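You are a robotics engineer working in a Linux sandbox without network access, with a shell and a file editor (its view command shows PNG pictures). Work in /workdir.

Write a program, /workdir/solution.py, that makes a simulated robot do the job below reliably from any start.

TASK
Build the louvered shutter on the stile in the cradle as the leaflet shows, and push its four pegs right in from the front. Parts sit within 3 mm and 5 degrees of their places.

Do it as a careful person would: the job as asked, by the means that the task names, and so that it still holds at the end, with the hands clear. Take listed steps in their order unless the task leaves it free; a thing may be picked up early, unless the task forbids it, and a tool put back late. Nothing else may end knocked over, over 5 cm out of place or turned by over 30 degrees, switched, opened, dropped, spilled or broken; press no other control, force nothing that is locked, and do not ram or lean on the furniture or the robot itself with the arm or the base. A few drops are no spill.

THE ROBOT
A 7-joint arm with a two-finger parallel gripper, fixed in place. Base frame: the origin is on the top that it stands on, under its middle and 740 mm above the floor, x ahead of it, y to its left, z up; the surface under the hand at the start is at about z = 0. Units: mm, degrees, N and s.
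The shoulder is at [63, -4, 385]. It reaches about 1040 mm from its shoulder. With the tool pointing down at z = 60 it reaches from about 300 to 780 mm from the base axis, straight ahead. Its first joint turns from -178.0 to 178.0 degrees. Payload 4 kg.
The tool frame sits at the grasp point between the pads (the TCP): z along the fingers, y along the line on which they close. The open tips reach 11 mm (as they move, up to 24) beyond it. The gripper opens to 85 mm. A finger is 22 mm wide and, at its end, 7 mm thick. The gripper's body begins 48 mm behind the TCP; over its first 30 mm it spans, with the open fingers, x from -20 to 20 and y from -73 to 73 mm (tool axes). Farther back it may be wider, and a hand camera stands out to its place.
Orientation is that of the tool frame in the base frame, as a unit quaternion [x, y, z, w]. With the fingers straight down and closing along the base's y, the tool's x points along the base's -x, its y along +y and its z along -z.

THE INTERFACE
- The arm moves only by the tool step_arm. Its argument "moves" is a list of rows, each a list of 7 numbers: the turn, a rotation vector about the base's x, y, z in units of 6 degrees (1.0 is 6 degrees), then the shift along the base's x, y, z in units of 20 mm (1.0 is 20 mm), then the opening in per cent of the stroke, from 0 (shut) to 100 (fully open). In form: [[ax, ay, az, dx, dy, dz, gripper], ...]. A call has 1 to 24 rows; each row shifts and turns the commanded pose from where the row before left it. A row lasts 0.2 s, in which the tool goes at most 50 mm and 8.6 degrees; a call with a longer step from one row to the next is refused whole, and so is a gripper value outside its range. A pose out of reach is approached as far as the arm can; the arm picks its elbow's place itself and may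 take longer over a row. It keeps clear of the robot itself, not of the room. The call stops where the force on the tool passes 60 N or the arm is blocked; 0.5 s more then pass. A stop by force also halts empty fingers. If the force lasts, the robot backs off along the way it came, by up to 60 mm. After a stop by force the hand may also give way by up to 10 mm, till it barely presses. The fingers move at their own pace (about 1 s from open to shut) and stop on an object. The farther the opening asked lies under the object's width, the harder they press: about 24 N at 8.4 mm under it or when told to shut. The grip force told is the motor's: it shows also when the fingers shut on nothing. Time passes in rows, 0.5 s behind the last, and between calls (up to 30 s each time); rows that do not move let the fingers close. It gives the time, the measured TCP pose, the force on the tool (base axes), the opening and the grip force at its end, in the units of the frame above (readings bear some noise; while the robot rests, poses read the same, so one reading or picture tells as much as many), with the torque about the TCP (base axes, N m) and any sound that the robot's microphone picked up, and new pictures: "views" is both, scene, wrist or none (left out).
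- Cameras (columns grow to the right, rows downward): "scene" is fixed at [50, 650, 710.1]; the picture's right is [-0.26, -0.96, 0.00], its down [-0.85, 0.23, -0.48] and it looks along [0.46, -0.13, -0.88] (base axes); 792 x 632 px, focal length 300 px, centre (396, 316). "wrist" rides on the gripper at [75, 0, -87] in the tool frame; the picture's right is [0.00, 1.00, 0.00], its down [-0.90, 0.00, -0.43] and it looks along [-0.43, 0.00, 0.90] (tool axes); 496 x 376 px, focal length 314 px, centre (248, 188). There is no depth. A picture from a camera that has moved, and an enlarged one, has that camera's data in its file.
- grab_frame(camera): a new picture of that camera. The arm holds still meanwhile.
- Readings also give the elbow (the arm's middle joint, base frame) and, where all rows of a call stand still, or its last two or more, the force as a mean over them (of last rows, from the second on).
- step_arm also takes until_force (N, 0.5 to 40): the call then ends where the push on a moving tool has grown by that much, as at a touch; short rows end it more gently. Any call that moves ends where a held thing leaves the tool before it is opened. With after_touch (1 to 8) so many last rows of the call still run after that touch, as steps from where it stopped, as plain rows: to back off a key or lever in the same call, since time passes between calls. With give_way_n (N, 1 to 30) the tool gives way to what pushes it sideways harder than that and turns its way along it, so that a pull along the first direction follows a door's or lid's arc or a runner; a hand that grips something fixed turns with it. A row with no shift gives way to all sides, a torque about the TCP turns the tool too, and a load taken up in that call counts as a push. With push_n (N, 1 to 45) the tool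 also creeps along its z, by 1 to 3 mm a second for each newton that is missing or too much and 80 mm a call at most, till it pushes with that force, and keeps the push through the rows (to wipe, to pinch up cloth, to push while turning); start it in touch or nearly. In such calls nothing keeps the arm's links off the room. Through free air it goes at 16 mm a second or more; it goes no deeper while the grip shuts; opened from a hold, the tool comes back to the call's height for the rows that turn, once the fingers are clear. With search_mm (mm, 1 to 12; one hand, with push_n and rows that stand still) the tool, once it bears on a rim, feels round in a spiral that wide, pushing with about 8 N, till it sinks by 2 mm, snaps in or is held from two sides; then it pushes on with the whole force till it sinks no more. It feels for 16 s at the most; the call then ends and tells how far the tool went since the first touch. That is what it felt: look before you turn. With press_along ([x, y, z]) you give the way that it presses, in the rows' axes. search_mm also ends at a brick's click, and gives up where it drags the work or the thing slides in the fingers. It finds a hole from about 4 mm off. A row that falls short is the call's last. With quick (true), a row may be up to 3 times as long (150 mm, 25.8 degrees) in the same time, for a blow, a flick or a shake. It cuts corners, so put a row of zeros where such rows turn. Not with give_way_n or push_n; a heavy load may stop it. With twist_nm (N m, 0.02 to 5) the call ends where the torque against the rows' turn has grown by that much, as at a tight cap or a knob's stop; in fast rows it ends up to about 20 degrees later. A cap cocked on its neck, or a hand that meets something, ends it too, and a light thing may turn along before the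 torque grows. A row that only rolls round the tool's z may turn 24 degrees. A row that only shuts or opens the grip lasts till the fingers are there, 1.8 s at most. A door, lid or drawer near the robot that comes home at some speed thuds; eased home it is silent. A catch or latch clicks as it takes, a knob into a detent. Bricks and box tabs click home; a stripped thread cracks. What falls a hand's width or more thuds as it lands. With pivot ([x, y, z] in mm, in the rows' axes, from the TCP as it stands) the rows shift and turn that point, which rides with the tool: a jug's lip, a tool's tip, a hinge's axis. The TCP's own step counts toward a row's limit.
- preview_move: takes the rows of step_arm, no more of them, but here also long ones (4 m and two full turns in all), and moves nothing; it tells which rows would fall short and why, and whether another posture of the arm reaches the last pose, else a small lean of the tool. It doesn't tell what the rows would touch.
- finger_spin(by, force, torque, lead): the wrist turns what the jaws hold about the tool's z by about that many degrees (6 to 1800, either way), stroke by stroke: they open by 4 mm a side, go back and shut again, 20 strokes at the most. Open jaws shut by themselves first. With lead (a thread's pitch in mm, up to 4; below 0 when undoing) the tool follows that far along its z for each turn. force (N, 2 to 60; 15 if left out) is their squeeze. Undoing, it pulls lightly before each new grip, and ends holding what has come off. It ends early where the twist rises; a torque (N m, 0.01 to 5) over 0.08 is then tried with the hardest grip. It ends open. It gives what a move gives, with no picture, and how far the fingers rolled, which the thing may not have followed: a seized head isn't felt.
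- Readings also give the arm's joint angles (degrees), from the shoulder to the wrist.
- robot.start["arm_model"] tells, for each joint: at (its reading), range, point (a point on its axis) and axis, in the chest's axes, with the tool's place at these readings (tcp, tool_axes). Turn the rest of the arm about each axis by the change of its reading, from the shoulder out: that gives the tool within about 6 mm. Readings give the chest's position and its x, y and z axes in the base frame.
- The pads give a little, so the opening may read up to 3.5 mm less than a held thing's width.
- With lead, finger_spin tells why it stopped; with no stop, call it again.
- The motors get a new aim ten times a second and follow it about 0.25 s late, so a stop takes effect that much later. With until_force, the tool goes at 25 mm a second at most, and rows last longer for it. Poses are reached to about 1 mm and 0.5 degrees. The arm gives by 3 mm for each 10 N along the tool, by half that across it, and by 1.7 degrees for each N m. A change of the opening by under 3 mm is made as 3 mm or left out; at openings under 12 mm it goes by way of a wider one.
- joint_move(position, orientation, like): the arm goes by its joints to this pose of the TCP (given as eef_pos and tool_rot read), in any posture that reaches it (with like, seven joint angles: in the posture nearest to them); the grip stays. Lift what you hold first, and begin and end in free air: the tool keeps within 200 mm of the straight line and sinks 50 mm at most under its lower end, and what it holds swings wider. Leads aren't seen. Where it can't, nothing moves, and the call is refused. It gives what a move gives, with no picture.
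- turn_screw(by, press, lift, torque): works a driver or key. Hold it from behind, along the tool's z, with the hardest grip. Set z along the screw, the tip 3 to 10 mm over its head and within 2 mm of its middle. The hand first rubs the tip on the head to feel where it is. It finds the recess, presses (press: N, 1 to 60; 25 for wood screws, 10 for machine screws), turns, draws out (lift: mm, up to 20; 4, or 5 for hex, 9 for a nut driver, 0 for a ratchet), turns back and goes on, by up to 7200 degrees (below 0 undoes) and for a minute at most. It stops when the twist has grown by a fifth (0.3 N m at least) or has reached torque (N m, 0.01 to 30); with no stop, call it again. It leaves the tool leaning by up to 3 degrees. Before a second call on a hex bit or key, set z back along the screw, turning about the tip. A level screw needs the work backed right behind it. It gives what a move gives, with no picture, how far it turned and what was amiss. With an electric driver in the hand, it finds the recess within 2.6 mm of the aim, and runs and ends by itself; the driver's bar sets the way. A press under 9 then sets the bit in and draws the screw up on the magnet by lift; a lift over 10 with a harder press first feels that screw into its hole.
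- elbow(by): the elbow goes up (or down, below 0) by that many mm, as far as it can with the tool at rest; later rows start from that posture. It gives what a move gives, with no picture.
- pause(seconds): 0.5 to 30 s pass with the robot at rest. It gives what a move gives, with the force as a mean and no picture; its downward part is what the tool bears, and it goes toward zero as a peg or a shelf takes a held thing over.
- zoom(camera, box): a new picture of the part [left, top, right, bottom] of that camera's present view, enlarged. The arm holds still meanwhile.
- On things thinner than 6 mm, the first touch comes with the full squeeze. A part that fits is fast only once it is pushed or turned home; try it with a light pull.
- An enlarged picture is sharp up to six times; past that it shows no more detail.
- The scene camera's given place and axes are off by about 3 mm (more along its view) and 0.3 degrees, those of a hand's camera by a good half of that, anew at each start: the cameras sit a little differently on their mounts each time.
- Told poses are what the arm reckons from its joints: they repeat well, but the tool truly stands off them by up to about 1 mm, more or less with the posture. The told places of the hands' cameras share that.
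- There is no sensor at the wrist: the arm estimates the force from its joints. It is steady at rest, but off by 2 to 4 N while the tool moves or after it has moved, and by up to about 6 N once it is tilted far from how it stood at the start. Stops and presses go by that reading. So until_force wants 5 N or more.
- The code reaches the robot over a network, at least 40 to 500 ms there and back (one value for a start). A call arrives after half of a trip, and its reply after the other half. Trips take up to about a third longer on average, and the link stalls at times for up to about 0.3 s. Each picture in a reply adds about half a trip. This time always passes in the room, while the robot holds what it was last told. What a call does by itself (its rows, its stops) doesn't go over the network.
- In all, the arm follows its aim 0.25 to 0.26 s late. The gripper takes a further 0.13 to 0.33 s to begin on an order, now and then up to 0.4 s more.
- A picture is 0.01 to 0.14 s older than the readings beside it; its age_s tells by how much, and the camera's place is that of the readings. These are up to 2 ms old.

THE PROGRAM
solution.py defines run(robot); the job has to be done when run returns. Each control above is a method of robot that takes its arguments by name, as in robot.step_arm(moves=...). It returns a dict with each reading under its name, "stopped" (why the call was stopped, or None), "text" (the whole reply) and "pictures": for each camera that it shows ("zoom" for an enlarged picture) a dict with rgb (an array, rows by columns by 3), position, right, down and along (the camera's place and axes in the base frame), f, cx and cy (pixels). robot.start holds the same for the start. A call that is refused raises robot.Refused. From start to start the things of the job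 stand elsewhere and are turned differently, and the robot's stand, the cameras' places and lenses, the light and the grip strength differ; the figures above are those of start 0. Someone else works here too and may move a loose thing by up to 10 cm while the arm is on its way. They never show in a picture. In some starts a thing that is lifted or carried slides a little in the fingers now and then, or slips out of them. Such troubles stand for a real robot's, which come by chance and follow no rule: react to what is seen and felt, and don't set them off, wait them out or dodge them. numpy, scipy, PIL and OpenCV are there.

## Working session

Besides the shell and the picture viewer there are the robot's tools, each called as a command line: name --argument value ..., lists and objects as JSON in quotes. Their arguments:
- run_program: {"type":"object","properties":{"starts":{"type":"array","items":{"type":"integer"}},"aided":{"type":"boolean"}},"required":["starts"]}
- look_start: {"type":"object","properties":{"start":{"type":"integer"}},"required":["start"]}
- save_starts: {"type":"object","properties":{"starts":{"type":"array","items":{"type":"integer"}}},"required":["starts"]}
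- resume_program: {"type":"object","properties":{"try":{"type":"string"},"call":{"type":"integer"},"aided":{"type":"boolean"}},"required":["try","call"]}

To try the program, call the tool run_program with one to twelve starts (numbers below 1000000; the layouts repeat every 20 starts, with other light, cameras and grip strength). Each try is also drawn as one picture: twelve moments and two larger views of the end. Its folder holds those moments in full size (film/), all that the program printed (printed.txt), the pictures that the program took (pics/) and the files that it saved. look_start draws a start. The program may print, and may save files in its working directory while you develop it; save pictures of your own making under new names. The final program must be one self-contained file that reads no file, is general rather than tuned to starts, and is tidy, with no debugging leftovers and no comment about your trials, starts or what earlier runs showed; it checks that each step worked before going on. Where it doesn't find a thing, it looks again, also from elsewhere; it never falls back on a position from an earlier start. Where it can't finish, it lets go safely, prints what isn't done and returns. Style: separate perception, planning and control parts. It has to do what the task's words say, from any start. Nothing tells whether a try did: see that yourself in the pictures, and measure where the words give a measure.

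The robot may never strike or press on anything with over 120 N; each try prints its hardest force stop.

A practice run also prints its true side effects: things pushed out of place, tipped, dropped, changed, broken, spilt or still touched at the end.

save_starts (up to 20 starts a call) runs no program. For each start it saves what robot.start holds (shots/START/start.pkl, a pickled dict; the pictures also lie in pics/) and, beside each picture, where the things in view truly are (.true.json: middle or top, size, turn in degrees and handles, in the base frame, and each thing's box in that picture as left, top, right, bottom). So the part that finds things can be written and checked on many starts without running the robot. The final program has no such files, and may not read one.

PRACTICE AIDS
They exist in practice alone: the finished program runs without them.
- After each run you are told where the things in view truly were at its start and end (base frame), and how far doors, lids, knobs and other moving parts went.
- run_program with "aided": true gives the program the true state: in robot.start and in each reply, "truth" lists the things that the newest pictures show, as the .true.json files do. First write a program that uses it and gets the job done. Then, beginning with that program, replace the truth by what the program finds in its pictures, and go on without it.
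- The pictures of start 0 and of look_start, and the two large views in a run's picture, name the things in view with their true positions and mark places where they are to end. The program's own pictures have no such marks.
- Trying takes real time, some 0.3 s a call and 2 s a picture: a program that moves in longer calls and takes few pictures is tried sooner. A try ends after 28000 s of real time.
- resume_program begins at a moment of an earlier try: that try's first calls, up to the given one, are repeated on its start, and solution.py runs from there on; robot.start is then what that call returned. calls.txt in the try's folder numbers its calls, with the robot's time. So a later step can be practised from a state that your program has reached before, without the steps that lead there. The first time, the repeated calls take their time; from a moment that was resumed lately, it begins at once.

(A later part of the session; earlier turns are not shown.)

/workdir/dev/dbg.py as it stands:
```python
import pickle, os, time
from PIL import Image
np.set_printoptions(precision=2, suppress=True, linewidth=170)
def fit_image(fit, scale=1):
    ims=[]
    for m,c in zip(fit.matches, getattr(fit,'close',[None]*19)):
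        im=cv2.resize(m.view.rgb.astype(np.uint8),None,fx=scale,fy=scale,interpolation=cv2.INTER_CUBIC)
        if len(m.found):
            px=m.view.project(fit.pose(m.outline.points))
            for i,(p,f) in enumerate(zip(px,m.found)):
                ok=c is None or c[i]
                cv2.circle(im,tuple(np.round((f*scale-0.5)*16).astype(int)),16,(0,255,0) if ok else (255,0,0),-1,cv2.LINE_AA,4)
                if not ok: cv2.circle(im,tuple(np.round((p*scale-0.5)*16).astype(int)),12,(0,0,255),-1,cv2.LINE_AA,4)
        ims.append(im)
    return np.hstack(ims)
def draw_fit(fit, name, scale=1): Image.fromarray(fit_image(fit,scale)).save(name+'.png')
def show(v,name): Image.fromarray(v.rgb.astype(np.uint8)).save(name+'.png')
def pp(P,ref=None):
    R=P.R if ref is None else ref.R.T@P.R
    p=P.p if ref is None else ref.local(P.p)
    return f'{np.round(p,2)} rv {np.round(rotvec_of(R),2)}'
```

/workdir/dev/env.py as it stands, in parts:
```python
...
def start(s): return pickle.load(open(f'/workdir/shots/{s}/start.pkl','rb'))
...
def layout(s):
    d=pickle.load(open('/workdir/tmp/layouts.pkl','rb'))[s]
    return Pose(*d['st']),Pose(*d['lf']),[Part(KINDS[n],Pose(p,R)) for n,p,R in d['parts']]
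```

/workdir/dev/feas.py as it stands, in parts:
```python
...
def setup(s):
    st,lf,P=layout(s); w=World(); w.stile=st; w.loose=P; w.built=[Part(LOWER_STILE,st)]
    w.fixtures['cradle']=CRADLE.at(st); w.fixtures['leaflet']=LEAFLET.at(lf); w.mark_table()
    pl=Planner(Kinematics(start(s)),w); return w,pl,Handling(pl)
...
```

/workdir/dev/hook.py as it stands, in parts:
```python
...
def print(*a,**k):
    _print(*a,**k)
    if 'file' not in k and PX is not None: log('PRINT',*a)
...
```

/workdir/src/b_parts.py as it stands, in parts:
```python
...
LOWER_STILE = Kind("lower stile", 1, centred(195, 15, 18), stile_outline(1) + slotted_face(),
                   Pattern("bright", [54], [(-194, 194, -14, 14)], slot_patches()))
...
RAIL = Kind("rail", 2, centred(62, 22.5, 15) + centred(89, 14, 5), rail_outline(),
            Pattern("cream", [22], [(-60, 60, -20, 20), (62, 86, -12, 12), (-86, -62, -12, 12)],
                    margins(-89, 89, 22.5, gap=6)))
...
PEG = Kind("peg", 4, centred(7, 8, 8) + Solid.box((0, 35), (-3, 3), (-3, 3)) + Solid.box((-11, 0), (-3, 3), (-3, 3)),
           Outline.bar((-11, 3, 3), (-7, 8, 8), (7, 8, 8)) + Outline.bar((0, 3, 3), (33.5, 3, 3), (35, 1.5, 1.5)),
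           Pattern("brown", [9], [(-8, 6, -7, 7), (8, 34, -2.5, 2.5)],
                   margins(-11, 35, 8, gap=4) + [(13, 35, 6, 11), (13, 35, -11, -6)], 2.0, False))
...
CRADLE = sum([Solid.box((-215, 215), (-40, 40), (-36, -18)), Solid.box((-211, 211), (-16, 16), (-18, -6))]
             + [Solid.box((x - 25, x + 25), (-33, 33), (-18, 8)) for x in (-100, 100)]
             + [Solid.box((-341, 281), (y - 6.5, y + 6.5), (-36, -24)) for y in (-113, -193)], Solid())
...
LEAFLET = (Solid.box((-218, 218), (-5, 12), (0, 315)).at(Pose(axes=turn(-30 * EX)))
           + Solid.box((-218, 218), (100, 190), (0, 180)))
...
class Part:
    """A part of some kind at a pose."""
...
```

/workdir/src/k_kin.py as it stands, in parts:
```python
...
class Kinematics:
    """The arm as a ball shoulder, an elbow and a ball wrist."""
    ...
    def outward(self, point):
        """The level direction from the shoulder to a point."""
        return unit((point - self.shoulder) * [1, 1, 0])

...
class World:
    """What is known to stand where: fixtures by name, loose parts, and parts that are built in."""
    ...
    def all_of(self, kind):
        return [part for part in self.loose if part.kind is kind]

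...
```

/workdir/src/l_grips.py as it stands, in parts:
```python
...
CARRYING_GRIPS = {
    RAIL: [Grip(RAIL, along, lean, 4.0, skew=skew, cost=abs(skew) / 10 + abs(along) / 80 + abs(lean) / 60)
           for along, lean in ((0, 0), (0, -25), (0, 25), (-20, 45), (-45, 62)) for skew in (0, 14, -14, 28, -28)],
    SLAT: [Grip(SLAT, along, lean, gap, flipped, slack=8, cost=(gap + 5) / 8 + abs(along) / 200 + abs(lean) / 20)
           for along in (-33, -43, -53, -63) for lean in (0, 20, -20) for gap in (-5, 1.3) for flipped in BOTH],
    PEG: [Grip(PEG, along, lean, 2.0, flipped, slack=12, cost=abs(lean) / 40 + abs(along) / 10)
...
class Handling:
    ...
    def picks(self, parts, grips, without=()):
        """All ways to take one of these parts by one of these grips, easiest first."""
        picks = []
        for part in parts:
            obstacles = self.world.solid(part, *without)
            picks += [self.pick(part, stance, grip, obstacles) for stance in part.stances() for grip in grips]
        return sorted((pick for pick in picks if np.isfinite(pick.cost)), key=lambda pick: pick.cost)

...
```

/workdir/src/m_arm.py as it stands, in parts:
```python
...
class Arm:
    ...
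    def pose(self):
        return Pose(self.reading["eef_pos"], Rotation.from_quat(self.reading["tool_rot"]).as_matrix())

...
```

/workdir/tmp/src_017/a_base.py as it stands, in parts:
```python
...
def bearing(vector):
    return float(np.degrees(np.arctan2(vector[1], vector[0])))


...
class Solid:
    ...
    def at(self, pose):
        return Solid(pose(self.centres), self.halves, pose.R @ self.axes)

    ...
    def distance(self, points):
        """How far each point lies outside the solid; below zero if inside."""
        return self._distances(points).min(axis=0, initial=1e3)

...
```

```bash
cd /workdir && cat dev/trips.py && cat > tmp/e.py <<'EOF'
exec(open('/workdir/dev/env.py').read())
for s in range(20):
    st,lf,parts=layout(s); K=Kinematics(start(s)); w=World(); w.stile=st; w.fixtures.update(cradle=CRADLE.at(st),leaflet=LEAFLET.at(lf)); w.loose=parts; w.built=[Part(LOWER_STILE,st)]
    out=[]
    for p in parts:
        if p.kind in (RAIL,PEG):
            o=K.outward(p.pose.p); out.append('%s r%d a%d'%(p.kind.name[0],np.linalg.norm((p.pose.p-K.shoulder)[:2]),(bearing(p.pose.x)-bearing(o)+180)%360-180))
    print(s,K.shoulder.round(),st.p.round(),round(bearing(st.x)),' | '.join(out))
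print(K.upper_arm,K.forearm,K.hand,K.limits)
EOF
python3 tmp/e.py
```

```text
__name__='x'; exec(open('/workdir/dev/feas.py').read())
class Ax:
    def __init__(s): s.im=np.full((400,800,3),255,np.uint8)
    def px(s,x,y): return (int(400+x*0.6),int(180-y*0.6))
    def scatter(s,x,y,c,**k):
        for a,b,z in zip(x,y,c): cv2.circle(s.im,s.px(a,b),2,tuple(int(v) for v in cv2.applyColorMap(np.uint8([[np.clip(z-50,0,255)]]),cv2.COLORMAP_JET)[0,0]),-1)
    def plot(s,x,y,*a,**k):
        P=[s.px(a,b) for a,b in zip(np.atleast_1d(x),np.atleast_1d(y))]
        cv2.polylines(s.im,[np.array(P)],False,(0,0,0),1) if len(P)>1 else cv2.circle(s.im,P[0],8,(0,0,255),2)
    def set_aspect(s,a): pass
    def set_title(s,t): cv2.putText(s.im,t,(10,20),0,0.7,(0,0,0))
def sim(s,ax):
    w,pl,h=setup(s); st=w.stile; K=pl.kinematics
    S=dict(pose=Pose([400,100,400],leaning(EX,10)),T=0); S['q']=K.posture(S['pose'])[0]
    def go(goal,op,held,tag):
        t0=time.time()
        try: R=Trip(pl,S['pose'],S['q'],goal,op,held).stations()
        except Setback as e: print(s,tag,'FAIL',e); S['pose'],S['q']=goal,K.posture(goal,S['q'])[0]; return
        T=sum(np.abs(b[1]-a[1]).max()/20+1 for a,b in zip(R,R[1:])); S['T']+=T
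        if held is not None:
            P=np.array([S['pose'](held.pose.p)]+[R[0][0](held.pose.p)]+[p(held.pose.p) for a,b in zip(R,R[1:]) for p,_ in K.sweep(a[1],b[1])]+[goal(held.pose.p)])
            L=st.local(P); ax.scatter(L[:,0],L[:,1],c=P[:,2])
            if w.overhang(P).max()>15 or T>16 or time.time()-t0>3: print(s,tag,'n',len(R),'T %.0f'%T,'zmax %.0f'%P[:,2].max(),'over %.0f'%w.overhang(P).max(),'cpu %.1f'%(time.time()-t0))
        S['pose'],S['q']=goal,K.nearest(goal,R[-1][1])
    def take(p,tag):
        go(p.hover,p.grip.opening,None,tag+' to'); w.loose.remove(p.part); return Part(p.part.kind,p.grip.closed.inverse())
    def do(kind,G,seats,off,tag):
        if not G: print(s,tag,'no grip'); return
        P=h.picks(w.all_of(kind),G) if kind is not SLAT else []
        if not P or P[0].cost>4:
            try: first,rest=h.transfer(w.all_of(kind),G)
            except Setback as e: print(s,tag,e); return
            held=take(first,tag); go(rest.shifted(max(35.0, 55.0 - rest.p[2] + kind.half[2])*EZ)@first.grip.closed,kind.width,held,tag+' lay')
            first.part.pose=rest; w.loose.append(first.part); P=h.picks([first.part],G)
        held=take(P[0],tag); g=P[0].grip
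        seat=min(seats,key=lambda x:h.seat_cost(g.pose,g.opening,x,off))
        go(seat.shifted(off)@g.pose,kind.width,held,tag+' seat'); w.built.append(Part(kind,seat))
        S['pose']=(seat@g.pose); S['pose']=S['pose'].shifted(-45*S['pose'].z); S['q']=K.nearest(S['pose'],S['q'])
    for p in w.loose+[Part(LOWER_STILE,st)]:
        c=st.local(p.pose(np.array([[-1,-1,0],[1,-1,0],[1,1,0],[-1,1,0],[-1,-1,0]])*p.kind.half)); ax.plot(c[:,0],c[:,1],'k',lw=.5)
    ax.plot(*st.local(K.shoulder)[:2],'ro'); ax.set_aspect('equal'); ax.set_title(str(s))
    for m in (0,1): do(RAIL,h.usable(RAIL_GRIPS,rail_seats(st,m),40*EZ),rail_seats(st,m),37*EZ-22*st.y,'rail%d'%m)
    for i in range(10): do(SLAT,[h.slat_grip(i)],[slat_seat(st,i)],22*EZ-22*st.y,'slat%d'%i)
    do(UPPER_STILE,h.usable(STILE_GRIPS,stile_seats(st),45*EZ),stile_seats(st),42*EZ-50*st.y,'stile')
    for up in (0,1):
        for m in (0,1):
            seat=peg_seat(stile_seats(st)[0] if up else st,m,up).shifted(-st.y*10)
            do(PEG,h.usable(PEG_GRIPS,[seat],-35*st.y),[seat],-35*st.y,'peg%d%d'%(up,m))
    print(s,'total swing time %.0f'%S['T'])
L=list(map(int,sys.argv[1:])); A=[Ax() for _ in L]
for s,ax in zip(L,A): sim(s,ax)
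cv2.imwrite('/workdir/tmp/trips%d.png'%L[0],np.vstack([a.im for a in A]))
0 [ 60.  -0. 385.] [263. 210.  36.] 90 r r640 a-35 | r r755 a103 | p r724 a64 | p r516 a-58 | p r589 a123 | p r664 a101
1 [ 60.  -0. 385.] [335.  32.  36.] 45 r r653 a115 | r r730 a124 | p r523 a-78 | p r568 a85 | p r608 a104 | p r675 a125
2 [ 60.  -0. 385.] [315. 260.  36.] 90 r r768 a-59 | r r711 a121 | p r569 a156 | p r600 a102 | p r600 a83 | p r688 a125
3 [ 60.   0. 385.] [442.  -4.  36.] 45 r r717 a133 | r r823 a113 | p r607 a148 | p r774 a79 | p r677 a107 | p r615 a123
4 [ 60.   0. 385.] [315. 260.  36.] 90 r r807 a117 | r r721 a-44 | p r663 a129 | p r454 a-48 | p r781 a-32 | p r574 a130
5 [ 60.   0. 385.] [335.  31.  36.] 45 r r723 a84 | r r616 a117 | p r613 a-70 | p r517 a132 | p r424 a125 | p r460 a91
6 [ 60.  -0. 385.] [407. -39.  36.] 45 r r784 a130 | r r707 a130 | p r685 a172 | p r564 a-22 | p r512 a-46 | p r579 a-50
7 [ 60.  -0. 385.] [164. 210.  36.] 90 r r692 a105 | r r584 a105 | p r600 a-31 | p r733 a96 | p r487 a115 | p r545 a95
8 [ 60.  -0. 385.] [405. -38.  36.] 45 r r793 a118 | r r689 a139 | p r546 a27 | p r687 a115 | p r609 a112 | p r753 a160
9 [ 60.  -0. 385.] [314. 260.  36.] 90 r r819 a-48 | r r703 a-52 | p r747 a78 | p r588 a116 | p r437 a144 | p r572 a137
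10 [ 60.   0. 385.] [265. 261.  36.] 90 r r782 a110 | r r678 a-51 | p r497 a-56 | p r606 a74 | p r645 a107 | p r758 a105
11 [ 60.  -0. 385.] [315. 259.  36.] 90 r r828 a-50 | r r697 a117 | p r768 a78 | p r698 a29 | p r665 a121 | p r560 a-14
12 [ 60.   0. 385.] [315. 361.  36.] 90 r r877 a106 | r r807 a112 | p r543 a-10 | p r687 a119 | p r783 a175 | p r661 a124
13 [ 60.   0. 385.] [315. 260.  36.] 90 r r829 a-52 | r r722 a121 | p r774 a68 | p r576 a-100 | p r713 a105 | p r520 a69
14 [ 60.   0. 385.] [406.  32.  36.] 45 r r676 a101 | r r791 a110 | p r736 a104 | p r697 a128 | p r531 a6 | p r541 a66
15 [ 60.   0. 385.] [216. 261.  36.] 90 r r679 a-62 | r r773 a-50 | p r531 a127 | p r591 a94 | p r640 a94 | p r743 a104
16 [ 60.   0. 385.] [314. 259.  36.] 90 r r689 a-55 | r r806 a91 | p r747 a79 | p r701 a147 | p r535 a32 | p r577 a100
17 [ 60.  -0. 385.] [336. -39.  36.] 45 r r623 a111 | r r738 a124 | p r552 a132 | p r501 a-178 | p r616 a127 | p r464 a-87
18 [ 60.   0. 385.] [406. -38.  36.] 45 r r795 a145 | r r692 a136 | p r552 a154 | p r467 a-36 | p r669 a-14 | p r601 a142
19 [ 60.   0. 385.] [372.  -3.  36.] 45 r r755 a144 | r r679 a124 | p r448 a90 | p r740 a-130 | p r549 a97 | p r628 a131
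420.7880582906316 314.4429041972485 309.5000646203487 [[-175.  175.]
 [-126.  126.]
 [-175.  175.]
 [   2.  145.]
 [-175.  175.]
 [-117.  117.]
 [-175.  175.]]
```

```bash
cd /workdir && cat dev/feas.py | head -12; cat > tmp/e.py <<'EOF'
__name__='x'; exec(open('/workdir/dev/feas.py').read())
for s in range(20):
    w,pl,h=setup(s); K=pl.kinematics; out=[]
    for kind in (RAIL,PEG):
        if kind is PEG: w.loose=w.all_of(PEG)
        for p in w.all_of(kind):
            P=h.picks([p],CARRYING_GRIPS[kind]); o=K.outward(p.pose.p)
            if len(P)<4 or P[0].cost>4:
                out.append('%s r%d a%d n%d c%.1f near %.0f'%(kind.name,np.linalg.norm((p.pose.p-K.shoulder)[:2]),(bearing(p.pose.x)-bearing(o)+180)%360-180,len(P),P[0].cost if P else 99,w.fixtures['leaflet'].distance(p.pose.p[None])[0]))
    if out: print(s,out)
EOF
OMP_NUM_THREADS=1 python3 tmp/e.py
```

```text
exec(open('/workdir/dev/env.py').read())
def setup(s):
    st,lf,P=layout(s); w=World(); w.stile=st; w.loose=P; w.built=[Part(LOWER_STILE,st)]
    w.fixtures['cradle']=CRADLE.at(st); w.fixtures['leaflet']=LEAFLET.at(lf); w.mark_table()
    pl=Planner(Kinematics(start(s)),w); return w,pl,Handling(pl)
def gd(g): return 'p%s z%s'%(np.round(g.pose.p).astype(int),np.round(g.pose.z,1))
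def do(w,h,kind,grips,seats,lead,label):
    t0=time.time()
    G=h.usable(grips,seats,lead) if lead is not None else grips
    if not G: print('  ',label,'NO USABLE GRIP'); return
    P=h.picks(w.all_of(kind),G) if kind is not SLAT else []
    msg=''
12 ['rail r877 a106 n0 c99.0 near 282']
16 ['rail r806 a91 n0 c99.0 near 207', 'peg r747 a79 n0 c99.0 near 50']
```

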